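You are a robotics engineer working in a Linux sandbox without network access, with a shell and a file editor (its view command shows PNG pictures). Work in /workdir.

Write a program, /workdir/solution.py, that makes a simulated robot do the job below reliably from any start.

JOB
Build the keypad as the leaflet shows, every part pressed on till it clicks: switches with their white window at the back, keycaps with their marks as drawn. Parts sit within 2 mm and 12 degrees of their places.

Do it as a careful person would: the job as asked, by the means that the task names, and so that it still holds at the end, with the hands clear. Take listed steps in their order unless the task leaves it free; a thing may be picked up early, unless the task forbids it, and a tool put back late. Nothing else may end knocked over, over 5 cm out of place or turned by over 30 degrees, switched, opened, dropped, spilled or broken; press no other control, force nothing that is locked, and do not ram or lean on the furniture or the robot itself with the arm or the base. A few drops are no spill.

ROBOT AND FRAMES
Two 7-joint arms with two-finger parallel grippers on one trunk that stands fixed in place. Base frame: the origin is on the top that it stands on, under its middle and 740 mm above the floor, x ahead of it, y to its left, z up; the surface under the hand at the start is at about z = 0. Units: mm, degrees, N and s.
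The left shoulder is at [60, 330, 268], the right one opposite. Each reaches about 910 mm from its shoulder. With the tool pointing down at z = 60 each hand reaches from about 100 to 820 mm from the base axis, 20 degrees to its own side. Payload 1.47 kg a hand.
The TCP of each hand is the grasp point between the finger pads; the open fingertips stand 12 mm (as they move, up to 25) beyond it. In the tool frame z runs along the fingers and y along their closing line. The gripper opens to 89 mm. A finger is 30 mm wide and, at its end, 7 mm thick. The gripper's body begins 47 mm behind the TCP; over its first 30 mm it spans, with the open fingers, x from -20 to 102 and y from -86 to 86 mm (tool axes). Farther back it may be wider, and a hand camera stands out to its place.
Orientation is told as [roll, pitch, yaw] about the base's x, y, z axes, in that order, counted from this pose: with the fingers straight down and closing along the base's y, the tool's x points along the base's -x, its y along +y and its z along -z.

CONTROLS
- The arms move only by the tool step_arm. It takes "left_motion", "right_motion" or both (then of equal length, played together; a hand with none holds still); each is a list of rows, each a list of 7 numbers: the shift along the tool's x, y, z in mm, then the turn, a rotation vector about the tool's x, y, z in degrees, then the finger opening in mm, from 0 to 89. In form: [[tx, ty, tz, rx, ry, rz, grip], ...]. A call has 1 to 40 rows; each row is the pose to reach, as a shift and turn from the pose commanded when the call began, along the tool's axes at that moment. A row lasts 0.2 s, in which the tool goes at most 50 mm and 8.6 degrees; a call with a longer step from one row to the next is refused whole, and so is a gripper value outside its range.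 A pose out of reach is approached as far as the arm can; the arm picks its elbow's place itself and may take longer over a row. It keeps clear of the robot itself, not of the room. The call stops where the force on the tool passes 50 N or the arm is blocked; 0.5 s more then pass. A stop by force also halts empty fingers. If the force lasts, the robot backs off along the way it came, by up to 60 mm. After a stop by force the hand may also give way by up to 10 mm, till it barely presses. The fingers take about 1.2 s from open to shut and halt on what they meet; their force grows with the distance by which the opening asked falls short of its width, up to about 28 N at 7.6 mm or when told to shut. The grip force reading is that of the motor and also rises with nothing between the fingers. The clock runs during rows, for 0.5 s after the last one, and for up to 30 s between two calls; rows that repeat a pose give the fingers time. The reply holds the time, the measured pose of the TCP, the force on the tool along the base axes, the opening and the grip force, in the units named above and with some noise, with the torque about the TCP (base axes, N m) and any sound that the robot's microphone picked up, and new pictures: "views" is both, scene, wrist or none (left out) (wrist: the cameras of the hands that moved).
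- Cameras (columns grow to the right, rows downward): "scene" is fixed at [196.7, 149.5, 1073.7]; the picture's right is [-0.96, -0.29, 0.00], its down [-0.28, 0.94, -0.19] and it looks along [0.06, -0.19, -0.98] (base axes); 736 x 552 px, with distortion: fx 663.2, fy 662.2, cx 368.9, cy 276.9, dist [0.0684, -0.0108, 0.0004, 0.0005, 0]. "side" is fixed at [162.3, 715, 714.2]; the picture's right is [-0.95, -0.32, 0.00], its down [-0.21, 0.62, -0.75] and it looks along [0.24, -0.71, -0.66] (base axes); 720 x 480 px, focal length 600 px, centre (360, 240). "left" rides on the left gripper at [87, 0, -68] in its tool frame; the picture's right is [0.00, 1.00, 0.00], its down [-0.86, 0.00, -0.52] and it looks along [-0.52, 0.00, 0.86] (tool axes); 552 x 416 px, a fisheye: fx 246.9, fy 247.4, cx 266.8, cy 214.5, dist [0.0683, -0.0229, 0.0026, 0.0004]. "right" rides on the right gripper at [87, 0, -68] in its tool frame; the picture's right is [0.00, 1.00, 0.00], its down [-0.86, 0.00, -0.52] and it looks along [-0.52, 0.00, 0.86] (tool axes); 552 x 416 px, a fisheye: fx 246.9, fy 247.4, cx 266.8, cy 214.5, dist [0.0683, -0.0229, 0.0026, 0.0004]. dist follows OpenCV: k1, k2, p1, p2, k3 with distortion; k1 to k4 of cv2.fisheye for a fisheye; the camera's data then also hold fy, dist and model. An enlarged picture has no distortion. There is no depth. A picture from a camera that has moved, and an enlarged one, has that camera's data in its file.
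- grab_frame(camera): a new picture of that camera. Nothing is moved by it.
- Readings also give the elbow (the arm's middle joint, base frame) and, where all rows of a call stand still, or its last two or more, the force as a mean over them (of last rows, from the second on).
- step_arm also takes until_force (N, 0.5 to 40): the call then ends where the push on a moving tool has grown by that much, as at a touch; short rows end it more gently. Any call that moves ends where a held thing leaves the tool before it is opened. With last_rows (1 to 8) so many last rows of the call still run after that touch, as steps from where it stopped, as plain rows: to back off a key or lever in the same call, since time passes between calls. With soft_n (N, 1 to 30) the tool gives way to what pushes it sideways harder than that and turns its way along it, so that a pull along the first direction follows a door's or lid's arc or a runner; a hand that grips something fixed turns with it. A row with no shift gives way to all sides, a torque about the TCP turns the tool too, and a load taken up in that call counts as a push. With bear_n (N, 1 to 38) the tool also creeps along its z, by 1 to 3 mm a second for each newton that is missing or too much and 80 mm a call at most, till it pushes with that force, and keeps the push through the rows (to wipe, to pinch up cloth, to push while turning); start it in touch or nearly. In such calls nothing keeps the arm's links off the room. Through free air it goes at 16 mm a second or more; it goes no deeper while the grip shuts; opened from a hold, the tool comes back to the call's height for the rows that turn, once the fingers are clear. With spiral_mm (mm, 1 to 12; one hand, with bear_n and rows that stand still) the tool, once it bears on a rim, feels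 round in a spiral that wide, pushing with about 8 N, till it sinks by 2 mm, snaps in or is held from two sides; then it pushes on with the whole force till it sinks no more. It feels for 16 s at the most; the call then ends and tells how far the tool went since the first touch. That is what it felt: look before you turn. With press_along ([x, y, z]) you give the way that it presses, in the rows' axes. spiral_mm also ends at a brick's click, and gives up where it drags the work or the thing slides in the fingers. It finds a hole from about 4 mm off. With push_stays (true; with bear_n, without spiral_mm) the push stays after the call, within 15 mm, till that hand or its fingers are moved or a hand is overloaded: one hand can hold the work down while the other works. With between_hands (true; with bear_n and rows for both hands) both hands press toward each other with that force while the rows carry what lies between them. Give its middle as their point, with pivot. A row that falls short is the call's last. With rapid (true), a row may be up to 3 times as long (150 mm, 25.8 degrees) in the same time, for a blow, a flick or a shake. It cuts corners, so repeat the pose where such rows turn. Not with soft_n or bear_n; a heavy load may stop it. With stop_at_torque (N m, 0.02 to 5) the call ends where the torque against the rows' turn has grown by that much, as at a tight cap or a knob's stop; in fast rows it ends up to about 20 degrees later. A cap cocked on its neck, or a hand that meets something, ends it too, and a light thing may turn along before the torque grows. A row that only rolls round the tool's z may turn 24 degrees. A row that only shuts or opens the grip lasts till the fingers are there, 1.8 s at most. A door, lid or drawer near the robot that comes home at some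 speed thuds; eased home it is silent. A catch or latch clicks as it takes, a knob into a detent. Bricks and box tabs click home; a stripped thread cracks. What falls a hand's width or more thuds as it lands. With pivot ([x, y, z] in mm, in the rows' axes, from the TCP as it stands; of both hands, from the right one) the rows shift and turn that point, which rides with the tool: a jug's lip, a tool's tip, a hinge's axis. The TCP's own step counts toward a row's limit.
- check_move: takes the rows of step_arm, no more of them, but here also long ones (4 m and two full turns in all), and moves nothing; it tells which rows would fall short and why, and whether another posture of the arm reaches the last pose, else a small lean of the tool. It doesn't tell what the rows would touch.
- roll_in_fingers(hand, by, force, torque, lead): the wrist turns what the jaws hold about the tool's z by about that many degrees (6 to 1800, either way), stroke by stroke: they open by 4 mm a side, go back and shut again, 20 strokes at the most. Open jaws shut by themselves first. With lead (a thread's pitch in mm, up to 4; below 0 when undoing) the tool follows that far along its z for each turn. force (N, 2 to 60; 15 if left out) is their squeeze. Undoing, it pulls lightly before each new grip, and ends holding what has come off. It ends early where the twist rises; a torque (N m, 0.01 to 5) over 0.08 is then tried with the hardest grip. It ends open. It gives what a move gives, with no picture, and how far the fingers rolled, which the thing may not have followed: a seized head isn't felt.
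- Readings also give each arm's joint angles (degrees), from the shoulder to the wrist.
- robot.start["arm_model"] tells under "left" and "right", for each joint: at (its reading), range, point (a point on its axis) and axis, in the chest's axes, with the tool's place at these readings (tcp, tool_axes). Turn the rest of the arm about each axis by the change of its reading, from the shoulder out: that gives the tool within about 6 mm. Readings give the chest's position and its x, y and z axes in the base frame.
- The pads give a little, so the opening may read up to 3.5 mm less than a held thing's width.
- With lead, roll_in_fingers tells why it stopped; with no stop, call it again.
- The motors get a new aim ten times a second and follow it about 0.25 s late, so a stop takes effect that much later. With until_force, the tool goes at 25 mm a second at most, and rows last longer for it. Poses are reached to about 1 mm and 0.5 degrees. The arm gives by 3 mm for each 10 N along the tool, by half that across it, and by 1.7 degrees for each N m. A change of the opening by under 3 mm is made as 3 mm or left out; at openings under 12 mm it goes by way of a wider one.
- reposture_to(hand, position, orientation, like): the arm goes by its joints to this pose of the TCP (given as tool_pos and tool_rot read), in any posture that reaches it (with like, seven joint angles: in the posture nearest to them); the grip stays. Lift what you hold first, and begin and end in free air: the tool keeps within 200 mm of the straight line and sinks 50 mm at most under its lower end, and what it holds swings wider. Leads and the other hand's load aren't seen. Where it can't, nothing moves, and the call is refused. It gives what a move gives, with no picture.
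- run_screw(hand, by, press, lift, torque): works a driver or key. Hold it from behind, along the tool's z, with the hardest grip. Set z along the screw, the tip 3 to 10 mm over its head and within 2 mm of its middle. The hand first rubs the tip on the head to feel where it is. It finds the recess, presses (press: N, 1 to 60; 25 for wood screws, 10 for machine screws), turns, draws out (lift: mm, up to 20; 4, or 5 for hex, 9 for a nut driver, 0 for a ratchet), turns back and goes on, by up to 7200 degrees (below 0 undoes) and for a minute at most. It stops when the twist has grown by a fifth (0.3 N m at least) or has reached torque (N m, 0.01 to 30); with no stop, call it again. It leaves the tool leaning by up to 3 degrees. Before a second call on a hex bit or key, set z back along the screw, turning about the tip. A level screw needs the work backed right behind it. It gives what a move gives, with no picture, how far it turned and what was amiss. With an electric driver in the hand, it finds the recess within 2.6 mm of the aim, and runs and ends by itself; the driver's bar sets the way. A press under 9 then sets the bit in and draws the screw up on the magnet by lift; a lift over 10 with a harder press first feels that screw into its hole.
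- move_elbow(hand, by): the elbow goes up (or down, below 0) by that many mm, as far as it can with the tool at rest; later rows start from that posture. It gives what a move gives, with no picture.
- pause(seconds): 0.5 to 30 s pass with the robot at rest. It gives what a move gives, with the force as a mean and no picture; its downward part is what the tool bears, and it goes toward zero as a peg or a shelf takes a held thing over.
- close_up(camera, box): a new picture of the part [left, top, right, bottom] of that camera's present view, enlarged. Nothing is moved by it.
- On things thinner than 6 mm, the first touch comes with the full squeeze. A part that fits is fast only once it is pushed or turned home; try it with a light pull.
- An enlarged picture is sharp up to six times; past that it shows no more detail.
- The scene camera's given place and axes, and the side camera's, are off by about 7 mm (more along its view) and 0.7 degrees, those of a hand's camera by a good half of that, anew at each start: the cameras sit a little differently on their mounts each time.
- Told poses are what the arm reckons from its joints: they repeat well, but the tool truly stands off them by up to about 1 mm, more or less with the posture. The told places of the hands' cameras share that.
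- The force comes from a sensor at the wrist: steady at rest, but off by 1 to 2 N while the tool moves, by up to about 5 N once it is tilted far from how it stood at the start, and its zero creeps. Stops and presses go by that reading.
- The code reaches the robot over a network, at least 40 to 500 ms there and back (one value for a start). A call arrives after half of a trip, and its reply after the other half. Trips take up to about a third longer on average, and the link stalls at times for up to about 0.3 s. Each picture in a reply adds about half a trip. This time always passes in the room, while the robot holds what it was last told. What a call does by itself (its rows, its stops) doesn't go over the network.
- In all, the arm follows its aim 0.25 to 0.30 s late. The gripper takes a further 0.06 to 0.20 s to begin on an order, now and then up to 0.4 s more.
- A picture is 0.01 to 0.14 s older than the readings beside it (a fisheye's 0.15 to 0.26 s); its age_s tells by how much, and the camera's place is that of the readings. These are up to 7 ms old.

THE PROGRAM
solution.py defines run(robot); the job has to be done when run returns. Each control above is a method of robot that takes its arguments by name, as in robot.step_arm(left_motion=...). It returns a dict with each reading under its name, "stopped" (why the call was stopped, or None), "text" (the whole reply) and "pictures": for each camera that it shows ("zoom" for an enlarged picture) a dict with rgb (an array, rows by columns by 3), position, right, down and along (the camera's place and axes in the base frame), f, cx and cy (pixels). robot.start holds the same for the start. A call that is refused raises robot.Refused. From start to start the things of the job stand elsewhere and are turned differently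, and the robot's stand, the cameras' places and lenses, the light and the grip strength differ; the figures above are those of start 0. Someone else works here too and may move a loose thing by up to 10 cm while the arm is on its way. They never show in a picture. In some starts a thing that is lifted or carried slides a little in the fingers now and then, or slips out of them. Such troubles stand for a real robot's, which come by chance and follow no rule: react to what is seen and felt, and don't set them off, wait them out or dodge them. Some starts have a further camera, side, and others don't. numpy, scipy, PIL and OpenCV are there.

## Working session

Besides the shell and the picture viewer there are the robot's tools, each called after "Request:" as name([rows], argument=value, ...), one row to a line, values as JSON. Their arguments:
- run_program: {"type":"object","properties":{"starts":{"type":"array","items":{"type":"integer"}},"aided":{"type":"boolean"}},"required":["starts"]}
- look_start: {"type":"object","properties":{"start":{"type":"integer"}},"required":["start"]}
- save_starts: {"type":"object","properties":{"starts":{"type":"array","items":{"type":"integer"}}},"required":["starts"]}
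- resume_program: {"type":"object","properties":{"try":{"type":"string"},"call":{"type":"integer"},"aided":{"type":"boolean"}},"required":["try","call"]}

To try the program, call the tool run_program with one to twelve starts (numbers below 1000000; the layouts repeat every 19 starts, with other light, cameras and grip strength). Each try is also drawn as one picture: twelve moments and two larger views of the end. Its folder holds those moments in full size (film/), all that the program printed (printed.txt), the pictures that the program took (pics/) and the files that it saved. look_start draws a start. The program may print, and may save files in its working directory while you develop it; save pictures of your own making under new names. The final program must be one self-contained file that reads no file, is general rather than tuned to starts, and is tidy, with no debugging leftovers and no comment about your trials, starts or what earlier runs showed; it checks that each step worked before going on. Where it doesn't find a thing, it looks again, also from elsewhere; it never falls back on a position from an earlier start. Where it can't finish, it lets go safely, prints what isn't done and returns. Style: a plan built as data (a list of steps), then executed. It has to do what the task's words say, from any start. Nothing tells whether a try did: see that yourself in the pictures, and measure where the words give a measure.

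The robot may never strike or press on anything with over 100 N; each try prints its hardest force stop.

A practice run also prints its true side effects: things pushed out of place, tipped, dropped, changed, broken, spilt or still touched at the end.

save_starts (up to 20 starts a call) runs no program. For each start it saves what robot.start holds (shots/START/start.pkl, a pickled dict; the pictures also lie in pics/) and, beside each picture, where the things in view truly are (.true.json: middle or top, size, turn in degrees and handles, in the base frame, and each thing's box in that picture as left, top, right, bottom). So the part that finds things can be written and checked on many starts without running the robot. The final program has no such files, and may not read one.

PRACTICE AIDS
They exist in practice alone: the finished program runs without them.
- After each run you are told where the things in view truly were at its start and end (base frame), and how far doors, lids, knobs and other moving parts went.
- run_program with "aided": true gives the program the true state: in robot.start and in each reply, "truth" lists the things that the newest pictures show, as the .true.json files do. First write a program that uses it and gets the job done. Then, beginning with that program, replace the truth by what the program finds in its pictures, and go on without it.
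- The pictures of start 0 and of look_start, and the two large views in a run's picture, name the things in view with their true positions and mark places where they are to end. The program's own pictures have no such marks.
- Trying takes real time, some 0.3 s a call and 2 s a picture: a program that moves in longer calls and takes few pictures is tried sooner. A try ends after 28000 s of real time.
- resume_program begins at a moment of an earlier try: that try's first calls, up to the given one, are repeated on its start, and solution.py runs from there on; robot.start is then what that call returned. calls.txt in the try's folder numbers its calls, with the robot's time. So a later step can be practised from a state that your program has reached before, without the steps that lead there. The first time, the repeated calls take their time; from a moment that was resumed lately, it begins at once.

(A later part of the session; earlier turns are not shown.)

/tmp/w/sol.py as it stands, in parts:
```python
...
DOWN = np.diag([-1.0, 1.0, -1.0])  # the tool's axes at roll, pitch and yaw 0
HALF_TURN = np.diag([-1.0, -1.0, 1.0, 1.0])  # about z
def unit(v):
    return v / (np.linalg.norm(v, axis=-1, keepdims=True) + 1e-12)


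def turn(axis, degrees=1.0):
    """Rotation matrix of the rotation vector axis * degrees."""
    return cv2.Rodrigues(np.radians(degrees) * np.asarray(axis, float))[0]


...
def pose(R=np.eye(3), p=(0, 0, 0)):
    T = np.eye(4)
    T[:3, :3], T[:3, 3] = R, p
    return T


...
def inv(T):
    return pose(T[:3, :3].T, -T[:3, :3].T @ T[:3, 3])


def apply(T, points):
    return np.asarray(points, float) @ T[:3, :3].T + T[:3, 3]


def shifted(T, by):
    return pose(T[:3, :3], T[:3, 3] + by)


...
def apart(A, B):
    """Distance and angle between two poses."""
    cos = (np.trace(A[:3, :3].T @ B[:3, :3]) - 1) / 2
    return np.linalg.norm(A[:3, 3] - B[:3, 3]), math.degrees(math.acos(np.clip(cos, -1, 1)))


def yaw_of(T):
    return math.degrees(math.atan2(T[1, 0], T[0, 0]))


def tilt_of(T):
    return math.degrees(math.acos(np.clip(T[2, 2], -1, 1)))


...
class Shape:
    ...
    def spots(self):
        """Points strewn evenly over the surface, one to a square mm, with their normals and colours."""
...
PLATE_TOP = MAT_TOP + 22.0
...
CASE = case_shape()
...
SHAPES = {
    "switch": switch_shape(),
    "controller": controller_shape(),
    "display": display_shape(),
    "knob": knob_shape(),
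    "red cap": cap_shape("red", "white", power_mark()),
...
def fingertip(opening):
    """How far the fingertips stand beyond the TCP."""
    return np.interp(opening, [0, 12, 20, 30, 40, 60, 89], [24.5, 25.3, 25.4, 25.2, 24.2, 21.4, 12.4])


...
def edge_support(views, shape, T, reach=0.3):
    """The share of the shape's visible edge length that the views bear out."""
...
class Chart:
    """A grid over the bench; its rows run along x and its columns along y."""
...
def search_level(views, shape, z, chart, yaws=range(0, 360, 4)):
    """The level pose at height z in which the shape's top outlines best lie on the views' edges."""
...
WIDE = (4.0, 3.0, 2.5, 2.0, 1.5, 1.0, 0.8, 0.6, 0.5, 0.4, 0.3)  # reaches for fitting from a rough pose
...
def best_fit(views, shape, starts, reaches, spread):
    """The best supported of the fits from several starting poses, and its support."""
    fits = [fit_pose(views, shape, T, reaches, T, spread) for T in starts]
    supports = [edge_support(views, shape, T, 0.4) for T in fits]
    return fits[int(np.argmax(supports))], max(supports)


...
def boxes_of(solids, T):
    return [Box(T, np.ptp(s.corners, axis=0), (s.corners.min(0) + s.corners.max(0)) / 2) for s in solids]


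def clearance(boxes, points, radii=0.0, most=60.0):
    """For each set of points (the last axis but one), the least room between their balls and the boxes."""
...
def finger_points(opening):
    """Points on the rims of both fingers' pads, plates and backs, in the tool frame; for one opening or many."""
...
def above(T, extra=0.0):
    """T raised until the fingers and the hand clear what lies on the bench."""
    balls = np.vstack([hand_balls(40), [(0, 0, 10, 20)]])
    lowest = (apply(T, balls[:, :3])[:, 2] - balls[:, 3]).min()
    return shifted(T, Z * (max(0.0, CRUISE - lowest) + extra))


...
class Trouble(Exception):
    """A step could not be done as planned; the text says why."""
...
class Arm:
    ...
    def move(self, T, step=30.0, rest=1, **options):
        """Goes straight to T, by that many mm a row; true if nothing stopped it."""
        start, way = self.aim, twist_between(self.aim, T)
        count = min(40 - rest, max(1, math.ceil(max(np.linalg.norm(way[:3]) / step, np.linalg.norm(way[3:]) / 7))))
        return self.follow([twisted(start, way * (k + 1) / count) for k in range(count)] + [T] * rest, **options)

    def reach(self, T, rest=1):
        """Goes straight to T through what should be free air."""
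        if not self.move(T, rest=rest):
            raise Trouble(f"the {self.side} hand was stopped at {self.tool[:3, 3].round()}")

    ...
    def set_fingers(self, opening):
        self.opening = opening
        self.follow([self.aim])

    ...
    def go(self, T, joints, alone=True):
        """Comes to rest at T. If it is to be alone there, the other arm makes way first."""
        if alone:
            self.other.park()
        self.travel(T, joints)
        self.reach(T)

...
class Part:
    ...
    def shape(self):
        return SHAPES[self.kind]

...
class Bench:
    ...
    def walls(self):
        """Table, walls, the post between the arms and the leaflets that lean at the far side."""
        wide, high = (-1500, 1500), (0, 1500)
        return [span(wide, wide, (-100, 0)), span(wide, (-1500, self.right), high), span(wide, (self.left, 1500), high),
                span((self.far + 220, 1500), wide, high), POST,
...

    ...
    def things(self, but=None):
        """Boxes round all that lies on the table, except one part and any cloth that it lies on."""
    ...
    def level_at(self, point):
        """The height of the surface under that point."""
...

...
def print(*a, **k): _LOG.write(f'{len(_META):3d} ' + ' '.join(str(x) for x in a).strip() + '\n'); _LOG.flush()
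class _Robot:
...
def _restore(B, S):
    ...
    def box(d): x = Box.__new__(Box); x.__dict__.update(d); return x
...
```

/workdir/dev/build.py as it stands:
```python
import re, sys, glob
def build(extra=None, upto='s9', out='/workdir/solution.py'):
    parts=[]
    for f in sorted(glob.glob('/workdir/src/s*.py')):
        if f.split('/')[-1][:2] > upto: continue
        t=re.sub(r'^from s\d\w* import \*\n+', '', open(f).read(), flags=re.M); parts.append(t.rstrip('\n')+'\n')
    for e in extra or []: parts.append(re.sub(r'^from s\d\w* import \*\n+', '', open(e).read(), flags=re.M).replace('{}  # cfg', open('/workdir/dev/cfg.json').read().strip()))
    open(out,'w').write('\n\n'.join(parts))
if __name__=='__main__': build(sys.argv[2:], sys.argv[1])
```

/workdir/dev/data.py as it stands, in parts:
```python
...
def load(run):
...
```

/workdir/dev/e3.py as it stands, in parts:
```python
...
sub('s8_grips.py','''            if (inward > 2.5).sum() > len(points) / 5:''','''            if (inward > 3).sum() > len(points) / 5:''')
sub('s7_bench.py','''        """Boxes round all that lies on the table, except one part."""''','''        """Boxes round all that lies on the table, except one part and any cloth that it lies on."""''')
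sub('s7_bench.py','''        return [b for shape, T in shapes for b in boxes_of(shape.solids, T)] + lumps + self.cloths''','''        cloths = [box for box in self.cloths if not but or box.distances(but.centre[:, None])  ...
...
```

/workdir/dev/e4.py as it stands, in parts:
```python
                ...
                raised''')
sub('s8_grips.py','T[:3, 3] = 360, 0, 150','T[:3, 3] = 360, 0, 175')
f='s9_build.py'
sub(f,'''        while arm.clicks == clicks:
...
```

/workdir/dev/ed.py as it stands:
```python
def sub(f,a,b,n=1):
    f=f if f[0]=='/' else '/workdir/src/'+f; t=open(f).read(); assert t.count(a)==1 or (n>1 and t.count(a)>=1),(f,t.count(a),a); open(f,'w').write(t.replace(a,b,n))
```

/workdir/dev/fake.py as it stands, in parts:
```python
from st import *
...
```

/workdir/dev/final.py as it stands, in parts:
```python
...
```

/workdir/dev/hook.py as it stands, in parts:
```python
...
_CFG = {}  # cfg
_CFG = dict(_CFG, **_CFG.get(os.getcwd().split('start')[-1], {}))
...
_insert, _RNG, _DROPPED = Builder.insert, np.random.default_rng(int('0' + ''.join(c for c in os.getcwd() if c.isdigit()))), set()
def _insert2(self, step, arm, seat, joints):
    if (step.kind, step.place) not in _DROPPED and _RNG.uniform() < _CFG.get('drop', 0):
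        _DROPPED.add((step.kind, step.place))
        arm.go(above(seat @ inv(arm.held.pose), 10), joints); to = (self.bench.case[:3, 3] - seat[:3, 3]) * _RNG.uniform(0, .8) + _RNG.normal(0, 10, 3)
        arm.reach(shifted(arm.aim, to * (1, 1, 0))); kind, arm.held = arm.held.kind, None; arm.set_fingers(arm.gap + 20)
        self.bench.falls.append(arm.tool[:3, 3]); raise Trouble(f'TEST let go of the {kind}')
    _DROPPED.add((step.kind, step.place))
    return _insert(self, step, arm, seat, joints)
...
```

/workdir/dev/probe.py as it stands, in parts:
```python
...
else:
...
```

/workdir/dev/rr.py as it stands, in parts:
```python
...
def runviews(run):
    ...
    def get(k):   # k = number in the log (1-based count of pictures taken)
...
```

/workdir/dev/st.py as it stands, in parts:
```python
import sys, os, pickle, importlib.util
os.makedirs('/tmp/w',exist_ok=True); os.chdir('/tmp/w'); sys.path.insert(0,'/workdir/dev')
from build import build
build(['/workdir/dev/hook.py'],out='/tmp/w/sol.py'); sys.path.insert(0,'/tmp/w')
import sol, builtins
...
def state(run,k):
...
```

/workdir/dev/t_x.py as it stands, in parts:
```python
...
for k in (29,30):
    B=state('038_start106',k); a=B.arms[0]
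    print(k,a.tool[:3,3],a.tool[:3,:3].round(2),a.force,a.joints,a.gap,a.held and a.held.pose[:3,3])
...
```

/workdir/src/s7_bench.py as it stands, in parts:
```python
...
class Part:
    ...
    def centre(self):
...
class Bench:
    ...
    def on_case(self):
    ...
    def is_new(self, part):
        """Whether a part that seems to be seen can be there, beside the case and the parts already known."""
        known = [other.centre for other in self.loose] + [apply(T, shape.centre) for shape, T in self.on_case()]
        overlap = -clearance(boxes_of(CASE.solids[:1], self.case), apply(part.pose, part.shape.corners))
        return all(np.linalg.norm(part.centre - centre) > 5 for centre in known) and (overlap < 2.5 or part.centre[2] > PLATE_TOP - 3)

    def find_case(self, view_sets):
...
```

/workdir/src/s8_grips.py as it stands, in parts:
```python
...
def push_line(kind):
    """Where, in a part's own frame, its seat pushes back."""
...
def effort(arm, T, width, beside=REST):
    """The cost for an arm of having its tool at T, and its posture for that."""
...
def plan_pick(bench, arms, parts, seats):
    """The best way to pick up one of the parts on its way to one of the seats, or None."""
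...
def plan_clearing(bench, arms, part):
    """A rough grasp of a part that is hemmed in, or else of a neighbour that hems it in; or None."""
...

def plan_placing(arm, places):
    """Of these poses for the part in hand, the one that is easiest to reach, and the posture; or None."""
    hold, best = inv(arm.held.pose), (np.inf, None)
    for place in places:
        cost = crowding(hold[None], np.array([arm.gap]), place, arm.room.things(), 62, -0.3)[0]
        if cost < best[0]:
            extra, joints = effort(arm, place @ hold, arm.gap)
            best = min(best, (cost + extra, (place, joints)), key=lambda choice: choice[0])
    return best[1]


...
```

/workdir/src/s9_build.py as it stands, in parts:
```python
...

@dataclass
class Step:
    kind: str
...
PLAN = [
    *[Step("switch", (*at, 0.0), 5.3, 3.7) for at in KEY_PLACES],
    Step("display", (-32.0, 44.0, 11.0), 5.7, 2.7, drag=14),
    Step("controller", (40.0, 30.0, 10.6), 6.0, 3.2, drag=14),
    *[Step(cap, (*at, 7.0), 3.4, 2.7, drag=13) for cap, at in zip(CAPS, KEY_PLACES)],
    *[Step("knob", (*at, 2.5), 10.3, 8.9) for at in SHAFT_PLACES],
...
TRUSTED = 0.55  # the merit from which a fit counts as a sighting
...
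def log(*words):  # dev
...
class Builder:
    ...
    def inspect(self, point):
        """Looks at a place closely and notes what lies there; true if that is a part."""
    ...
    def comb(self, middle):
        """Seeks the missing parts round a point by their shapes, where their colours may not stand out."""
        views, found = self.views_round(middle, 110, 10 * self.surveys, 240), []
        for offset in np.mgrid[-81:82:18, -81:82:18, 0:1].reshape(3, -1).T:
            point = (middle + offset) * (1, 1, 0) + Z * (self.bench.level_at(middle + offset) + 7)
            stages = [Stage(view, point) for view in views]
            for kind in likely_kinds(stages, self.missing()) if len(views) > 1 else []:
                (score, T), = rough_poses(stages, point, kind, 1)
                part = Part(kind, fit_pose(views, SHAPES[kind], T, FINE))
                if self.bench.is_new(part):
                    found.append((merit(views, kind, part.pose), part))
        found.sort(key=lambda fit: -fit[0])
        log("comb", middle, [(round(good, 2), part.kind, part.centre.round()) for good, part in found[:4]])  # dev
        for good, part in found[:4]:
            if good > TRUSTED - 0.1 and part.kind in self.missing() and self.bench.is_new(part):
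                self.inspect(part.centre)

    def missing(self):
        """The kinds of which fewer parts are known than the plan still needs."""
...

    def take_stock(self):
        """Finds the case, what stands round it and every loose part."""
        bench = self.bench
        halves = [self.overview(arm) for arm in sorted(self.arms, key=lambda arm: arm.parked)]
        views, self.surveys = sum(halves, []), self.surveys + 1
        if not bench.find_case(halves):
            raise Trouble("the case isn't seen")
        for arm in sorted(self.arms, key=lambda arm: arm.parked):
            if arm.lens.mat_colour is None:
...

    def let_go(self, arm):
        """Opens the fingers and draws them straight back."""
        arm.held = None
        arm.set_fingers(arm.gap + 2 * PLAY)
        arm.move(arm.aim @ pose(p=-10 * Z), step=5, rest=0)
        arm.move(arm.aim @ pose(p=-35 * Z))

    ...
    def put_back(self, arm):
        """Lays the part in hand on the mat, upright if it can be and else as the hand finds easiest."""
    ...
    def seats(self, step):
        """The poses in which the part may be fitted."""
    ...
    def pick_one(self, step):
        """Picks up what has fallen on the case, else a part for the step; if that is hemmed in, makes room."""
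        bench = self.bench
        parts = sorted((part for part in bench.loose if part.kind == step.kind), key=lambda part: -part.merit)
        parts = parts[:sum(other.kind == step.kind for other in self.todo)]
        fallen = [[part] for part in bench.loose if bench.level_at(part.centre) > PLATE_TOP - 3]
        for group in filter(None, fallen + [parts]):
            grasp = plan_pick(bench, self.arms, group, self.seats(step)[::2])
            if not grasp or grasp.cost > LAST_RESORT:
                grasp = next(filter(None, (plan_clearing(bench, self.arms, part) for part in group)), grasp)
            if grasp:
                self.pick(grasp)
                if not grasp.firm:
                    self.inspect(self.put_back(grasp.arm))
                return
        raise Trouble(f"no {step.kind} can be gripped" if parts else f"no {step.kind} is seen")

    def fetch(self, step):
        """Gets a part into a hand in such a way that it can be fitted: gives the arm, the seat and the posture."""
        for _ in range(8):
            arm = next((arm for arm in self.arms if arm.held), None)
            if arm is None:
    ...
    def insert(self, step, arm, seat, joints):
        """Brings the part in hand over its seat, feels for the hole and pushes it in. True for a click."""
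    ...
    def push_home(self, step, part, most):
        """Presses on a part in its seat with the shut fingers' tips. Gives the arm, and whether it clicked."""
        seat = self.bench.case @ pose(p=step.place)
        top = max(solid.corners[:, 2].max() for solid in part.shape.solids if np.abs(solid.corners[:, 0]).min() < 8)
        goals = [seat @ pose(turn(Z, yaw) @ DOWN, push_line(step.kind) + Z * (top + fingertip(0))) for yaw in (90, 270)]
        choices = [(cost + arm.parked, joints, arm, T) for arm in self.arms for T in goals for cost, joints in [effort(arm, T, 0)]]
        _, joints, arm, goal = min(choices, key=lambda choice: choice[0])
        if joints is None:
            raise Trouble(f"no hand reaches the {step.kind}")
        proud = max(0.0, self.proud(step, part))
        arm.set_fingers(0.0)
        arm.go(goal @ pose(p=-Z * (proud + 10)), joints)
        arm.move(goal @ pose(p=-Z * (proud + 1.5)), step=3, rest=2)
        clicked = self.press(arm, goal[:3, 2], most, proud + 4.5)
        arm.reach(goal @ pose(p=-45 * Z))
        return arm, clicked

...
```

```bash
cd /workdir; cat > /tmp/e.py <<'E'
import sys; sys.path.insert(0,'/workdir/dev')
from ed import sub
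sub('s8_grips.py','''@dataclass
class Grasp:''','''def handiest(arms, T):
    """The arm, tool pose and posture that most easily bring shut fingers to T, either way round; or None."""
    choices = [(*effort(arm, goal, 0), arm, goal) for arm in arms for goal in (T, T @ HALF_TURN)]
    _, joints, arm, goal = min(choices, key=lambda choice: choice[0] + choice[2].parked)
    return None if joints is None else (arm, goal, joints)


@dataclass
class Grasp:''')
sub('s8_grips.py','''def plan_placing(''','''def plan_nudge(bench, arms, part):
    """The arm, tool pose and posture from which shut fingers push a part to a freer place, and the shift; or None."""
    corners, options = apply(part.pose, part.shape.corners), []
    bottom, distances = corners[:, 2].min(), np.arange(0, 76, 3.0)
    boxes = [box for box in bench.walls() + bench.things(part) if box.high[2] > bottom + 2]
    for heading in range(0, 360, 10):
        way = turn(Z, heading) @ X
        shifts = distances[:, None, None] * way
        level = np.array([bench.level_at(part.centre + shift[0]) for shift in shifts]) == bench.level_at(part.centre)
        passable = level & (clearance(boxes, corners + shifts) > -2)
        gains = clearance(boxes, part.centre + shifts, most=35) - 0.1 * distances
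        behind = (part.centre - way * (18 + ((part.centre - corners) @ way).max())) * (1, 1, 0)
        for roll, height in itertools.product((0, 90), np.arange(2, min(9, np.ptp(corners[:, 2]) - 2), 2)):
            T = pose(turn(Z, heading + roll) @ DOWN, behind + Z * (bottom + height + fingertip(0)))
            free = passable & (clearance(boxes, apply(T, finger_points(0)) + shifts) > 1)
            k = np.where(np.cumprod(free), gains, -np.inf).argmax()
            if gains[k] > gains[0] + 3:
                options.append((0.3 * height - gains[k], T, shifts[k, 0]))
    for _, T, shift in sorted(options, key=lambda option: option[0])[:12]:
        found = handiest(arms, T)
        if found:
            return *found, shift
    return None


def plan_placing(''')
sub('s9_build.py','''        goals = [seat @ pose(turn(Z, yaw) @ DOWN, push_line(step.kind) + Z * (top + fingertip(0))) for yaw in (90, 270)]
        choices = [(cost + arm.parked, joints, arm, T) for arm in self.arms for T in goals for cost, joints in [effort(arm, T, 0)]]
        _, joints, arm, goal = min(choices, key=lambda choice: choice[0])
        if joints is None:
            raise Trouble(f"no hand reaches the {step.kind}")
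        proud = max(0.0, self.proud(step, part))
''','''        found = handiest(self.arms, seat @ pose(turn(Z, 90) @ DOWN, push_line(step.kind) + Z * (top + fingertip(0))))
        if not found:
            raise Trouble(f"no hand reaches the {step.kind}")
        (arm, goal, joints), proud = found, max(0.0, self.proud(step, part))
''')
sub('s9_build.py','''    def let_go(self''','''    def nudge(self, part, arm, T, joints, shift):
        """Pushes a part along with the shut fingers, from T, and looks where it has got to."""
        log("nudge", arm.side, part.kind, part.centre, T[:3, 3], shift)  # dev
        arm.set_fingers(0.0)
        arm.go(shifted(T, Z * 25), joints)
        self.bench.loose.remove(part)
        if arm.move(T, step=4, until_force=4):
            arm.move(shifted(T, shift), step=4, until_force=4)
        gone = (arm.tool - T)[:3, 3] * (1, 1, 0)
        log("nudged", (arm.tool - T)[:3, 3], arm.force)  # dev
        arm.move(shifted(arm.aim, -2 * unit(shift)), rest=0)
        arm.reach(above(arm.aim))
        self.inspect(part.centre + gone)

    def let_go(self''')
sub('s9_build.py','''                    self.inspect(self.put_back(grasp.arm))
                return
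''','''                    self.inspect(self.put_back(grasp.arm))
                return
            for part in group:
                push = plan_nudge(bench, self.arms, part)
                if push:
                    self.nudge(part, *push)
                    return
''')
E
python /tmp/e.py; cat > dev/t_n.py <<'E'
from st import *
import time
B=state('037_start4',40); b=B.bench; p=[p for p in b.loose if p.kind=='grey cap'][0]
t=time.time(); r=plan_nudge(b,B.arms,p); print(time.time()-t, (inv(b.case)@p.pose)[:3,3], yaw_of(inv(b.case)@p.pose))
if r: print(r[0].side,(inv(b.case)@r[1]).round(2),r[2],r[3]@b.case[:3,:3])
# where on the finished case could a cap, a switch or a knob be neither gripped nor nudged?
rng=np.random.default_rng(0); b.loose=[]; n=collections.Counter() if 0 else {}
for kind in 'grey cap','knob':
  for _ in range(60):
    q=rng.uniform((-72,-60),(72,60)); R=turn(Z,rng.uniform(0,360))@turn(X,rng.choice([0,90,180]))
    T=pose(R,(*q,0)); T[2,3]=-apply(T,SHAPES[kind].corners)[:,2].min(); part=Part(kind,b.case@T)
    if clearance([x for x in b.things() if x.high[2]>31.5],apply(part.pose,SHAPES[kind].spots[0]))<0 or b.level_at(part.centre)<20: continue
    b.loose=[part]; step=[s for s in PLAN if s.kind==kind][0]
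    g=plan_pick(b,B.arms,[part],B.seats(step)[::2]); how='firm' if g and g.cost<100 else 'rough' if plan_clearing(b,B.arms,part) else 'shallow' if g else 'nudge' if plan_nudge(b,B.arms,part) else 'NONE'
    b.loose=[]; n[kind,how]=n.get((kind,how),0)+1
    if how in('NONE','nudge'): print(kind,how,(inv(b.case)@pose(p=part.centre))[:3,3].round(),round(tilt_of(T)))
print(n)
E
cd dev; time timeout 500 python t_n.py
```

```text
1.2119626998901367 [-53.93  23.53   0.22] 23.925739507809997
left [[  1.    -0.1   -0.   -24.04]
 [ -0.1   -1.     0.    20.57]
 [ -0.    -0.    -1.    30.63]
 [  0.     0.     0.     1.  ]] [  44.25   16.57   -0.18  126.38    0.08   37.   -136.  ] [-17.92   1.73   0.02]
grey cap NONE [-28. -14.   9.] 90
grey cap nudge [-64. -20.   5.] 180
grey cap nudge [-55.  27.   5.] 180
grey cap nudge [-62. -19.   5.] 180
grey cap nudge [-33.  24.   5.] 180
{('grey cap', 'firm'): 21, ('grey cap', 'NONE'): 1, ('grey cap', 'nudge'): 4, ('knob', 'firm'): 23, ('knob', 'rough'): 1}
real	0m43.351s
user	0m52.368s
sys	0m3.101s
```

```bash
cd /workdir; python - <<'E'
import sys; sys.path.insert(0,'/workdir/dev')
from ed import sub
sub('/workdir/dev/hook.py','''    if (step.kind, step.place) not in _DROPPED and _RNG''','''    if step.kind in _CFG.get('dropat', {}) and (step.kind, step.place) not in _DROPPED:
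        _DROPPED.add((step.kind, step.place)); T = self.bench.case @ pose(p=_CFG['dropat'][step.kind]) @ pose((inv(self.bench.case) @ seat)[:3, :3]) @ inv(arm.held.pose)
        arm.go(T, joints); kind, arm.held = arm.held.kind, None; arm.set_fingers(arm.gap + 6)
        self.bench.falls.append(arm.tool[:3, 3]); raise Trouble(f'TEST let go of the {kind}')
    if (step.kind, step.place) not in _DROPPED and _RNG''')
E
echo '{"only":[0,1,6,8,9],"4":{"dropat":{"white cap":[-52,23.5,18]}},"5":{"dropat":{"white cap":[-40,23.5,18]}}}' > dev/cfg.json; cd dev; python smoke.py | grep -v calibrated | tail -2; cd ..; python dev/build.py s9 dev/hook.py
```

```text
030_start15 [6, 4] [4, 2] [] 0
022_start0 [6, 4] [4, 3] [3, 3, 3, 3, 3, 3, 3, 3, 3, 3, 3, 3, 3, 3, 3, 3] 3
```

Request:
run_program(starts=[4,5], aided=true)

```text
start 4: the program ran to its end; ended at 911 s after 619 calls; force stops 0; side effects: none; picture: runs/039_start4/film.png
truly, at the start (base frame, mm): keypad case middle [377.0, 15.0, 26.0], turned -174.0 degrees; key switch middle [231.0, 215.0, 17.0], turned -151.0 degrees; key switch middle [284.0, 166.0, 19.0], turned 0.0 degrees; key switch middle [272.0, 50.0, 17.0], turned 171.0 degrees; key switch middle [397.0, 226.0, 16.0], turned -103.0 degrees; key switch middle [354.0, 166.0, 19.0], turned 0.0 degrees; key switch middle [354.0, 116.0, 19.0], turned 0.0 degrees; red keycap middle [366.0, -248.0, 13.0], turned -26.0 degrees; white keycap middle [260.0, -212.0, 13.0], turned -74.0 degrees; blue keycap middle [419.0, -322.0, 13.0], turned -12.0 degrees; yellow keycap middle [254.0, -409.0, 5.0], turned -24.0 degrees; grey keycap middle [396.0, -167.0, 13.0], turned 176.0 degrees; green keycap middle [250.0, -251.0, 13.0], turned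 123.0 degrees; knurled knob middle [335.0, -169.0, 16.0], turned -5.0 degrees; knurled knob middle [459.0, -286.0, 16.0], turned -177.0 degrees; controller module middle [325.0, 307.0, 5.0], turned -3.0 degrees
truly, at the end (base frame, mm): keypad case middle [377.0, 15.0, 26.0], turned -174.0 degrees; key switch middle [428.0, 18.0, 31.0], turned -174.0 degrees; key switch middle [284.0, 166.0, 19.0], turned 0.0 degrees; key switch middle [409.0, 16.0, 31.0], turned -174.0 degrees; key switch middle [397.0, 226.0, 16.0], turned -103.0 degrees; key switch middle [354.0, 166.0, 19.0], turned 0.0 degrees; key switch middle [354.0, 116.0, 19.0], turned 0.0 degrees; red keycap middle [428.0, 18.0, 42.0], turned -174.0 degrees; white keycap middle [409.0, 16.0, 42.0], turned -174.0 degrees; blue keycap middle [419.0, -322.0, 13.0], turned -12.0 degrees; yellow keycap middle [254.0, -409.0, 5.0], turned -24.0 degrees; grey keycap middle [396.0, -167.0, 13.0], turned 176.0 degrees; green keycap middle [250.0, -251.0, 13.0], turned 123.0 degrees; knurled knob middle [335.0, -169.0, 16.0], turned -5.0 degrees; knurled knob middle [459.0, -286.0, 16.0], turned -177.0 degrees; controller module middle [325.0, 307.0, 5.0], turned -3.0 degrees
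 99 Trouble: TEST let go of the white cap.
150 The keypad is built.

start 5: the program ran to its end; ended at 1720 s after 836 calls; force stops 0; side effects: none; picture: runs/039_start5/film.png
truly, at the start (base frame, mm): keypad case middle [363.0, 88.0, 26.0], turned 71.0 degrees; key switch middle [231.0, 340.0, 17.0], turned 177.0 degrees; key switch middle [285.0, 265.0, 19.0], turned 0.0 degrees; key switch middle [246.0, 200.0, 17.0], turned 175.0 degrees; key switch middle [398.0, 321.0, 16.0], turned 21.0 degrees; key switch middle [355.0, 265.0, 19.0], turned 0.0 degrees; key switch middle [355.0, 215.0, 19.0], turned 0.0 degrees; red keycap middle [340.0, -145.0, 13.0], turned -90.0 degrees; white keycap middle [280.0, -90.0, 13.0], turned 0.0 degrees; blue keycap middle [381.0, -225.0, 13.0], turned 8.0 degrees; yellow keycap middle [234.0, -297.0, 5.0], turned -79.0 degrees; grey keycap middle [340.0, -90.0, 13.0], turned -90.0 degrees; green keycap middle [134.0, -173.0, 5.0], turned -49.0 degrees; knurled knob middle [483.0, -108.0, 16.0], turned -98.0 degrees; knurled knob middle [334.0, -218.0, 16.0], turned 126.0 degrees; controller module middle [435.0, 391.0, 11.0], turned 89.0 degrees
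truly, at the end (base frame, mm): keypad case middle [363.0, 88.0, 26.0], turned 71.0 degrees; key switch middle [351.0, 59.0, 31.0], turned 71.0 degrees; key switch middle [285.0, 265.0, 19.0], turned 0.0 degrees; key switch middle [345.0, 41.0, 31.0], turned 71.0 degrees; key switch middle [398.0, 321.0, 16.0], turned 21.0 degrees; key switch middle [355.0, 265.0, 19.0], turned 0.0 degrees; key switch middle [355.0, 215.0, 19.0], turned 0.0 degrees; red keycap middle [345.0, 41.0, 42.0], turned 71.0 degrees; white keycap middle [351.0, 59.0, 42.0], turned 71.0 degrees; blue keycap middle [381.0, -225.0, 13.0], turned 8.0 degrees; yellow keycap middle [234.0, -297.0, 5.0], turned -79.0 degrees; grey keycap middle [340.0, -90.0, 13.0], turned -90.0 degrees; green keycap middle [134.0, -173.0, 5.0], turned -49.0 degrees; knurled knob middle [483.0, -108.0, 16.0], turned -98.0 degrees; knurled knob middle [334.0, -218.0, 16.0], turned 126.0 degrees; controller module middle [435.0, 391.0, 11.0], turned 89.0 degrees
 94 Trouble: TEST let go of the white cap.
176 Trouble: no white cap is seen.
226 The keypad is built.
```

```bash
cd /workdir; W=200 dev/lg 039_start4 'pick|nudge|Trouble|inspect|comb|REPLY|seated' 99 150; echo; W=220 dev/lg 039_start5 'pick|nudge|Trouble|inspect|comb|REPLY|seated|room' 94 226
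```

```text
 99 Trouble: TEST let go of the white cap.
112 inspect 3 [340.5 -58.5 13.] grey cap 0.69 0.01 [331.36 -41.77 7.41] 118.44 6.27
115 inspect 3 [352.5 115.5 23.] switch 0.82 0.08 [353.61 115.84 17.86] 0.14 0.0
118 inspect 3 [354. 165. 23.] switch 0.8 0.08 [353.69 165.51 17.8] 0.14 -0.01
121 inspect 3 [280.5 165. 23.] switch 0.82 0.08 [283.72 165.75 17.71] 0.21 -0.09
124 inspect 3 [373.5 495. 5.] None 0.0 0.0
127 inspect 3 [417. -49.5 13.] display 0.67 0.67 [413. -36.38 10.22] 31.02 6.15
130 comb [377. 14.82 28.94] [((0.58), 'white cap', array([433., -2., 36.])), ((0.45), 'white cap', array([433., -2., 33.])), ((0.42), 'white cap', array([432., -0., 43.])), ((0.42), 'white cap', array
133 inspect 3 [433.37 -2.5 35.59] white cap 0.84 0.11 [432.98 -2.58 30.3] 0.14 -173.18
133 STATE 12 pick_one call 534 t [784.9]
133 nudge left white cap [432.97 -2.58 35.3] [404.38 2.46 62.77] [20.68 -3.65 0.]
133 REPLY left 800 ["stopped in row 5 (left hand): the force on the tool changed by as much as was asked; the commanded pose now lies on the row's line, as far along as the tool got"]
133 nudged [10.02 -1.56 0.53] [0.2 -0.1 1.5]
136 inspect 3 [442.98 -4.14 35.3] white cap 0.76 0.11 [437.57 -3.55 30.44] 0.85 176.42
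136 STATE 13 pick_one call 550 t [816.8]
136 pick left white cap [437.55 -3.62 35.44] 0.85 11.03 17.36 [-16.5 0. 2.07] [0. 0. -1.]
142 inspect 3 [253.06 -24.28 13.63] white cap 0.74 0.11 [252.98 -23.74 7.57] 0.35 -134.64
142 STATE 14 pick_one call 582 t [862.5]
142 pick left white cap [253. -23.76 12.57] 0.35 2.96 17.36 [7.5 0. 2.07] [0. 0. -1.]
150 seated [0.08 0.06 0.34 -0.3 -0.11 0.05] 0.63

 94 Trouble: TEST let go of the white cap.
104 room -534.0 652.5 531.0 3 [((0.95), 434.0, 390.0), ((0.93), 381.0, -225.0), ((0.92), 483.0, -108.0), ((0.9), 236.0, -297.0), ((0.86), 334.0, -219.0), ((0.8), 340.0, -90.0), ((0.7), 140.0, -168.0), ((0.59), 399.0, 322
107 inspect 3 [355.5 265.5 23.] switch 0.82 0.08 [354.62 265.19 18.09] 0.21 0.14
110 inspect 3 [282. 265.5 23.] switch 0.78 0.09 [284.94 264.81 17.32] 0.18 0.14
113 inspect 3 [355.5 214.5 23.] switch 0.81 0.08 [355.22 215.06 18.12] 0.29 0.22
116 inspect 3 [280.5 190.5 13.] white cap 0.5 0.0 [275.64 202.54 14.5] 69.92 -0.44
119 inspect 3 [280.5 190.5 13.] white cap 0.49 0.0 [273.17 202. 17.16] 173.55 -0.05
122 inspect 3 [340.5 190.5 13.] white cap 0.52 0.0 [339.74 202.67 10.37] 91.47 39.27
125 inspect 3 [340.5 190.5 13.] white cap 0.48 0.0 [348.36 203.98 12.76] 103.35 86.69
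128 inspect 3 [300. 190.5 13.] white cap 0.51 0.0 [300.87 202.97 10.64] 91.39 -73.2
131 inspect 3 [300. 190.5 13.] white cap 0.46 0.0 [303.35 204.44 12.76] 104.18 -95.27
134 inspect 3 [315. 190.5 13.] white cap 0.49 0.0 [318.56 202.61 10.63] 91.74 0.11
137 inspect 3 [315. 190.5 13.] white cap 0.44 0.0 [315.75 204.36 13.02] 104.42 0.32
140 comb [362.33 88.79 29.52] [((0.43), 'white cap', array([435., 132., 27.])), ((0.39), 'white cap', array([391., 148., 36.])), ((0.38), 'white cap', array([393., 146., 29.])), ((0.37), 'white cap', array([304., 47., 35
143 comb [329.7 65.2 29.52] [((0.41), 'white cap', array([326., 60., 39.])), ((0.41), 'white cap', array([329., 58., 42.])), ((0.4), 'white cap', array([366., 125., 32.])), ((0.38), 'white cap', array([345., 128., 33.]))
146 comb [359.35 60.59 29.52] [((0.4), 'white cap', array([321., 62., 32.])), ((0.37), 'white cap', array([369., 133., 30.])), ((0.36), 'white cap', array([327., 61., 39.])), ((0.36), 'white cap', array([371., 139., 30.]
149 comb [319.2 265.62 18.] [((0.44), 'white cap', array([372., 220., 10.])), ((0.43), 'white cap', array([372., 294., 10.])), ((0.43), 'white cap', array([372., 316., 14.])), ((0.43), 'white cap', array([372., 256., 10.
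152 comb [444.23 265.95 15.] [((0.47), 'white cap', array([368., 276., 13.])), ((0.46), 'white cap', array([534., 225., 13.])), ((0.46), 'white cap', array([369., 202., 14.])), ((0.46), 'white cap', array([533., 244., 13
155 inspect 3 [368.09 276.22 13.47] white cap 0.52 0.0 [366.56 280.65 9.67] 88.47 89.69
158 inspect 3 [368.09 276.22 13.47] white cap 0.46 0.0 [374.38 266.42 14.87] 99.84 88.12
161 inspect 3 [533.55 225.15 13.23] white cap 0.52 0.0 [541.38 221.68 0.91] 108.38 -89.42
164 inspect 3 [533.55 225.15 13.23] white cap 0.53 0.0 [544.85 229.95 11.05] 117.99 35.95
167 inspect 3 [368.86 202.36 14.27] white cap 0.51 0.0 [353.9 197.18 25.51] 118.97 89.76
170 inspect 3 [368.86 202.36 14.27] switch 0.78 0.08 [354.94 215.02 17.85] 0.2 0.15
173 inspect 3 [533.21 243.84 13.4] white cap 0.53 0.0 [535.67 243.92 20.24] 110.78 -5.85
176 inspect 3 [533.21 243.84 13.4] white cap 0.49 0.0 [540.91 243.96 6.52] 87.4 -88.82
176 STATE 11 pick_one call 640 t [1334.7]
176 Trouble: no white cap is seen.
186 room -534.0 654.0 531.0 3 [((0.95), 435.0, 387.0), ((0.93), 381.0, -225.0), ((0.92), 237.0, -297.0), ((0.91), 483.0, -108.0), ((0.75), 340.0, -90.0), ((0.73), 334.0, -218.0), ((0.71), 141.0, -172.0), ((0.61), 399.0, 
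189 inspect 3 [337.5 184.5 13.] white cap 0.47 0.0 [352.75 202.13 13.77] 71.21 0.05
192 inspect 3 [337.5 184.5 13.] white cap 0.46 0.0 [346.65 201.29 8.6] 80.6 -179.96
194 inspect 2 [364.5 610.5 5.] None 0.0 0.0
197 inspect 3 [417. 150. 13.] white cap 0.5 0.0 [406.17 139.29 26.77] 116.18 161.32
200 inspect 3 [417. 150. 13.] grey cap 0.64 0.01 [406.73 139.05 6.5] 114.04 179.81
203 inspect 3 [325.5 496.5 5.] None 0.0 0.0
206 inspect 3 [382.5 162. 13.] grey cap 0.63 0.0 [366.77 161.15 3.5] 57.75 70.84
209 comb [363.44 87.85 29.56] [((0.62), 'white cap', array([327., 58., 36.])), ((0.62), 'white cap', array([327., 58., 36.])), ((0.49), 'white cap', array([345., 129., 33.])), ((0.45), 'white cap', array([349., 141., 32.
212 inspect 3 [326.95 58.22 35.7] white cap 0.79 0.1 [326.95 58.36 30.09] 0.27 69.23
212 STATE 13 pick_one call 756 t [1576.0]
212 pick left white cap [326.93 58.37 35.09] 0.27 18.62 16.67 [0. 9.86 15.6] [0. 0.71 -0.71]
218 inspect 3 [267.45 -47.86 16.21] white cap 0.73 0.1 [272.27 -43.14 8.44] 0.26 134.89
218 STATE 14 pick_one call 797 t [1652.3]
218 pick left white cap [272.27 -43.16 13.44] 0.26 3.27 17.36 [7.5 0. 2.07] [0. 0. -1.]
226 seated [0.08 0.07 0.36 0.37 0.25 0.7] 0.76
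```

```bash
cd /workdir; echo '{}' > dev/cfg.json; cat > /tmp/e.py <<'E'
import sys; sys.path.insert(0,'/workdir/dev')
from ed import sub
sub('s7_bench.py','''        """Whether a part that seems to be seen can be there, beside the case and the parts already known."""
        known = [other.centre for other in self.loose] + [apply(T, shape.centre) for shape, T in self.on_case()]
        overlap = -clearance(boxes_of(CASE.solids[:1], self.case), apply(part.pose, part.shape.corners))
        return all(np.linalg.norm(part.centre - centre) > 5 for centre in known) and (overlap < 2.5 or part.centre[2] > PLATE_TOP - 3)
''','''        """Whether a part that seems to be seen can be there, beside the large things and the parts already known."""
        known = [other.centre for other in self.loose] + [apply(T, shape.centre) for shape, T in self.on_case()]
        bodies = [boxes_of(shape.solids, T)[0] for shape, T in [*self.fixtures.items(), (CASE, self.case)]]
        beside = [box for box in bodies if part.centre[2] < box.high[2] - 3]
        return (all(np.linalg.norm(part.centre - centre) > 5 for centre in known)
                and clearance(beside, apply(part.pose, part.shape.corners)) > -3.5)
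''')
sub('s9_build.py','''        for good, part in found[:4]:
            if good > TRUSTED - 0.1 and part.kind in self.missing() and self.bench.is_new(part):
                self.inspect(part.centre)
''','''        tried = []
        for good, part in found:
            fresh = len(tried) < 3 and all(np.linalg.norm(part.centre - point) > 12 for point in tried)
            if fresh and good > TRUSTED - 0.17 and part.kind in self.missing() and self.bench.is_new(part):
                tried.append(part.centre)
                self.inspect(part.centre)
''')
sub('s9_build.py','''        raise Trouble(f"no {step.kind} can be gripped" if parts''','''        bench.loose = [part for part in bench.loose if part not in parts]
        raise Trouble(f"no {step.kind} can be gripped" if parts''')
E
python /tmp/e.py; cat > dev/t_new.py <<'E'
from st import *
import glob
# would the stricter is_new have refused any part that was really there?
for d in sorted(glob.glob('/workdir/runs/03[0-9]_start*'))+sorted(glob.glob('/workdir/runs/026_start*')):
    if not os.path.exists(d+'/states.pkl'): continue
    run=os.path.basename(d); start,S=pickle.load(open(d+'/states.pkl','rb')); B=state(run,0); seen=set(); low=99
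    for s in S:
        sol._restore(B,s); b=B.bench; parts=b.loose; b.loose=[]; b.fitted=[]
        for p in parts:
            key=(p.kind,tuple(p.centre.round()))
            if key in seen: continue
            seen.add(key)
            bodies=[boxes_of(shape.solids,T)[0] for shape,T in [*b.fixtures.items(),(CASE,b.case)]]
            c=clearance([x for x in bodies if p.centre[2]<x.high[2]-3],apply(p.pose,p.shape.corners)); low=min(low,c)
            if c<-1.5: print(run,p.kind,p.centre.round(),round(p.merit,2),round(float(c),1),round(tilt_of(p.pose)))
E
cd dev; timeout 500 python t_new.py
```

```text
(no output)
```

```bash
cd /workdir; python dev/final.py /tmp/final.py; cat src/head.txt; cat src/s1_geometry.py; sed -n 110,216p src/s6_arm.py
```

```text
2268 lines; long: [(218, 122), (219, 125), (747, 122), (834, 126), (908, 130), (919, 121), (929, 121), (1229, 124), (1534, 128), (1558, 129), (1560, 122), (1593, 121), (1668, 121), (1761, 122), (1850, 123), (1855, 128), (1975, 123), (1984, 125), (2207, 122), (2219, 123)]
[]
"""Builds the keypad of the leaflet with two arms.

The hands' cameras survey the bench and are calibrated on the case. Each part is recognised by fitting a model of
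its edges and colours to several views, however it lies. PLAN lists the parts and their places in the leaflet's
order. For each step a part is picked up, turned over between the hands or set down and taken anew if need be,
measured in the fingers, felt into its seat and pressed on till it clicks; a picture then checks that it is home.
After any trouble the bench is surveyed again before the step is retried.
"""
import copy
import functools
import itertools
import math
import re
from dataclasses import dataclass

import cv2
import numpy as np
from scipy import ndimage, optimize
from scipy.spatial.transform import Rotation

# ----------------------------------------------------------------------------------------------
# Poses: 4 x 4 matrices, in mm
# ----------------------------------------------------------------------------------------------

X, Y, Z = np.eye(3)
DOWN = np.diag([-1.0, 1.0, -1.0])  # the tool's axes at roll, pitch and yaw 0
HALF_TURN = np.diag([-1.0, -1.0, 1.0, 1.0])  # about z


def unit(v):
    return v / (np.linalg.norm(v, axis=-1, keepdims=True) + 1e-12)


def turn(axis, degrees=1.0):
    """Rotation matrix of the rotation vector axis * degrees."""
    return cv2.Rodrigues(np.radians(degrees) * np.asarray(axis, float))[0]


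def turns(axis, degrees):
    """Rotation matrices for many angles about one axis."""
    return Rotation.from_rotvec(np.outer(degrees, axis), degrees=True).as_matrix()


def frames(first, second):
    """Right-handed axes with x along the first direction and y toward the second."""
    third = unit(np.cross(first, second))
    return np.stack([unit(first), np.cross(third, unit(first)), third], -1)


def turn_of(R):
    """Rotation vector of a matrix, in degrees."""
    return Rotation.from_matrix(R).as_rotvec(degrees=True)


def pose(R=np.eye(3), p=(0, 0, 0)):
    T = np.eye(4)
    T[:3, :3], T[:3, 3] = R, p
    return T


def flat_pose(x, y, z, yaw=0.0):
    return pose(turn(Z, yaw), (x, y, z))


def inv(T):
    return pose(T[:3, :3].T, -T[:3, :3].T @ T[:3, 3])


def apply(T, points):
    return np.asarray(points, float) @ T[:3, :3].T + T[:3, 3]


def shifted(T, by):
    return pose(T[:3, :3], T[:3, 3] + by)


def twisted(T, twist):
    """T shifted by twist[:3] and turned by twist[3:] degrees, along its own axes."""
    return T @ pose(turn(twist[3:]), twist[:3])


def twist_between(A, B):
    D = inv(A) @ B
    return np.r_[D[:3, 3], turn_of(D[:3, :3])]


def apart(A, B):
    """Distance and angle between two poses."""
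    cos = (np.trace(A[:3, :3].T @ B[:3, :3]) - 1) / 2
    return np.linalg.norm(A[:3, 3] - B[:3, 3]), math.degrees(math.acos(np.clip(cos, -1, 1)))


def yaw_of(T):
    return math.degrees(math.atan2(T[1, 0], T[0, 0]))


def tilt_of(T):
    return math.degrees(math.acos(np.clip(T[2, 2], -1, 1)))
ARM_ROOM = 10.0  # kept between an arm and the room
# Balls that cover an arm as it points straight up: link, place (ahead of, out from and above the shoulder), radius.
LINKS = np.array([(2, 0, -62, 0, 60), (2, 0, -55, 95, 60), (2, 0, 0, 130, 58), (3, 10, 0, 215, 58), (3, 52, 0, 293, 58),
                  (4, 52, 68, 293, 58), (4, 14, 68, 340, 58), (4, -25, 62, 392, 58), (4, -25, 0, 415, 58),
                  (5, -25, 5, 490, 54), (5, -25, 48, 560, 50), (5, -25, 48, 635, 54),
                  (6, -25, -5, 635, 54), (6, -101, 0, 615, 54), (6, -101, 0, 675, 50)])
LOT = np.random.default_rng(0)


def above(T, extra=0.0):
    """T raised until the fingers and the hand clear what lies on the bench."""
    balls = np.vstack([hand_balls(40), [(0, 0, 10, 20)]])
    lowest = (apply(T, balls[:, :3])[:, 2] - balls[:, 3]).min()
    return shifted(T, Z * (max(0.0, CRUISE - lowest) + extra))


def between(start, end):
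    """Postures a few degrees apart on the straight way from one to another."""
    return np.linspace(start, end, 3 + int(np.abs(end - start).max() / 6))[1:]


class Trouble(Exception):
    """A step could not be done as planned; the text says why."""


class Linkage:
    """The kinematics of one arm, counted from the posture with all joints at zero."""

    def __init__(self, start, side):
        model = start["arm_model"][side]
        chest = pose(np.array(start["chest axes"], float).T, start["chest position"])
        self.limits, self.tool = np.array(model["range"], float), tool_pose(start, side)
        self.points, self.axes = apply(chest, model["point"]), unit(np.array(model["axis"]) @ chest[:3, :3].T)
        self.tool, self.points, self.axes = self.forward(-np.array(model["at"], float))
        self.shoulder = self.points[1]
        self.middles = self.shoulder + LINKS[:, 1:4] * (1, np.sign(self.shoulder[1]), 1)
        self.foot = Column(pose(p=self.shoulder * (1, 1, 0)), (116, 116, 660))

    def motions(self, joints):
        """How each link has moved from the zero posture."""
        steps = np.tile(np.eye(4), (7, 1, 1))
        steps[:, :3, :3] = [turn(axis, angle) for axis, angle in zip(self.axes, joints)]
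        steps[:, :3, 3] = self.points - (steps[:, :3, :3] @ self.points[..., None])[..., 0]
        return np.array(list(itertools.accumulate(steps, np.matmul)))

    def forward(self, joints):
        """The tool's pose, and a point and the direction of each joint's axis."""
        links = self.motions(joints)
        axes = (links[:, :3, :3] @ self.axes[..., None])[..., 0]
        return links[-1] @ self.tool, placed(links, self.points[:, None])[:, 0], axes

    def spare(self, joints):
        """Degrees left to the nearest joint limit."""
        return np.minimum(joints - self.limits[:, 0], self.limits[:, 1] - joints).min(-1)

    def solve(self, T, joints):
        """The posture nearest to these joints that reaches T, or None."""
        joints = np.array(joints, float)
        for _ in range(30):
            now, points, axes = self.forward(joints)
            miss = np.r_[T[:3, 3] - now[:3, 3], 200 * cv2.Rodrigues(T[:3, :3] @ now[:3, :3].T)[0].ravel()]
            if np.linalg.norm(miss) < 0.3:
                return joints if self.spare(joints) > 3 else None
            rates = np.radians(np.c_[np.cross(axes, now[:3, 3] - points), 200 * axes])
            change = rates @ np.linalg.solve(rates.T @ rates + 0.001 * np.eye(6), miss)
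            joints += change * min(1.0, 20 / np.abs(change).max())
        return None

    def postures(self, T):
        """Postures that reach T, the plainest first: for each angle of the last joint the others follow."""
        last = np.arange(-168.0, 169.0, 4.0)
        hand = T[:3, :3] @ self.tool[:3, :3].T @ turns(self.axes[6], -last)
        span_ = apply(T @ inv(self.tool), self.points[6]) + hand @ (self.points[5] - self.points[6]) - self.shoulder
        length, line, across = np.linalg.norm(span_, axis=1), unit(span_), hand @ self.axes[5]
        bends = np.linspace(24.0, 181.0, 80)
        folded = self.points[3] - self.shoulder + turns(self.axes[3], bends) @ (self.points[5] - self.points[3])
        bend = np.interp(-length, -np.linalg.norm(folded, axis=1), bends, left=-90, right=270)
        elbow = turns(self.axes[3], bend)
        own_line = unit(self.points[3] - self.shoulder + elbow @ (self.points[5] - self.points[3]))
        own_forearm = elbow @ self.axes[4]
        lean, skew = (own_line * own_forearm).sum(1), (line * across).sum(1)
        fixed = lean[:, None] * (line - skew[:, None] * across) / (1 - skew[:, None] ** 2 + 1e-9)
        free = 1 - (fixed ** 2).sum(1)
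        found = []
        for side, back in itertools.product((1, -1), (1, -1)):
            forearm = fixed + side * np.sqrt(np.abs(free))[:, None] * unit(np.cross(line, across))
            upper = frames(line, forearm) @ np.swapaxes(frames(own_line, own_forearm), 1, 2)
            wrist = np.swapaxes(upper @ elbow, 1, 2) @ hand
            first = np.arctan2(back * upper[:, 1, 2], back * upper[:, 0, 2])
            third = np.arctan2(back * upper[:, 2, 1], -back * upper[:, 2, 0])
            angles = np.c_[first, back * np.arccos(np.clip(upper[:, 2, 2], -1, 1)), third, np.zeros(len(last)),
                           np.arctan2(-wrist[:, 0, 1], wrist[:, 1, 1]), np.arctan2(-wrist[:, 2, 0], wrist[:, 2, 2]),
                           np.zeros(len(last))]
            joints = np.degrees(angles) * np.round(self.axes[:, 1] + self.axes[:, 2])
            joints[:, 3], joints[:, 6] = bend, last
            found.append(joints[(free > 0) & (self.spare(joints) > 6) & (np.abs(joints[:, 0]) < 135)])
        found = np.vstack(found)
        return found[np.argsort(self.awkwardness(found))]

    def awkwardness(self, joints):
        """Grows as the elbow swings out, the wrist turns over and a joint nears its limit."""
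        return np.abs(joints[..., 2]) + 0.3 * np.abs(joints[..., 4]) + 3 * np.maximum(15 - self.spare(joints), 0)

    def balls(self, joints, opening):
        """Balls that cover the arm and the hand: their middles and radii."""
        links = self.motions(joints)
        hand = np.vstack([hand_balls(opening), [(0, s * (opening / 2 + 4), 8, 22) for s in (-1, 1)]])
```

```bash
cd /workdir; cat > dev/t_fc.py <<'E'
from rr import *
import time
for run in ['037_start10','038_start106','037_start37','038_start95']:
    R='/workdir/runs/'+run; M,get=runviews(R); S=pickle.load(open(R+'/states.pkl','rb'))[1]
    for s in [s for s in S if s['at']=='take_stock'][-3:]:
        ks=[k for k in range(s['pic']+1,min(s['pic']+11,len(M))) if M[k-1]['radius']==200]
        fitted=[Part(**d) for d in s['bench']['fitted']]; out=[]
        for side in 'left','right':
            views=[get(k) for k in ks if M[k-1]['side']==side]
            if not views: continue
            T=search_level(views,CASE,PLATE_TOP,Chart((110,560),(-400,400),2.0))
            T,sup=best_fit(views,CASE,[T,T@HALF_TURN],WIDE[:9],(9,9,1,.05,.05,3))
            other=edge_support(views,CASE,T@HALF_TURN,.4)
            for v in views: v.blockers+=[(p.shape,T@p.pose) for p in fitted]
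            out.append((side,len(views),round(float(sup),2),round(float(other),2),round(float(edge_support(views,CASE,T,.4)),2),np.round(apart(T,s['bench']['case'])).tolist() if s['bench']['case'] is not None else None))
        print(run,s['pic'],len(fitted),out,flush=True)
E
cd dev; timeout 500 python t_fc.py
```

```text
037_start10 343 15 [('left', 6, 0.36, 0.27, 0.49, [1.0, 0.0]), ('right', 4, 0.36, 0.26, 0.46, [1.0, 0.0])]
037_start10 358 15 [('left', 6, 0.29, 0.21, 0.37, [2.0, 0.0]), ('right', 4, 0.29, 0.2, 0.39, [1.0, 1.0])]
037_start10 368 15 [('left', 6, 0.28, 0.2, 0.36, [1.0, 0.0]), ('right', 4, 0.4, 0.29, 0.55, [1.0, 0.0])]
038_start106 0 0 [('left', 6, 0.58, 0.25, 0.58, None), ('right', 4, 0.47, 0.23, 0.47, None)]
038_start106 186 13 [('left', 6, 0.37, 0.19, 0.39, [1.0, 0.0]), ('right', 4, 0.35, 0.26, 0.43, [1.0, 0.0])]
037_start37 245 11 [('left', 6, 0.38, 0.28, 0.46, [1.0, 0.0]), ('right', 4, 0.44, 0.38, 0.48, [2.0, 0.0])]
037_start37 285 14 [('left', 6, 0.39, 0.27, 0.47, [1.0, 0.0]), ('right', 4, 0.42, 0.26, 0.48, [1.0, 0.0])]
037_start37 315 15 [('left', 6, 0.34, 0.27, 0.48, [1.0, 0.0]), ('right', 4, 0.18, 0.17, 0.26, [276.0, 4.0])]
038_start95 70 0 [('left', 6, 0.55, 0.3, 0.55, [1.0, 0.0]), ('right', 4, 0.62, 0.28, 0.62, [1.0, 0.0])]
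038_start95 135 5 [('left', 6, 0.54, 0.27, 0.54, [1.0, 0.0]), ('right', 4, 0.52, 0.21, 0.51, [1.0, 0.0])]
038_start95 207 11 [('left', 6, 0.4, 0.3, 0.53, [1.0, 0.0]), ('right', 4, 0.46, 0.3, 0.55, [0.0, 0.0])]
```

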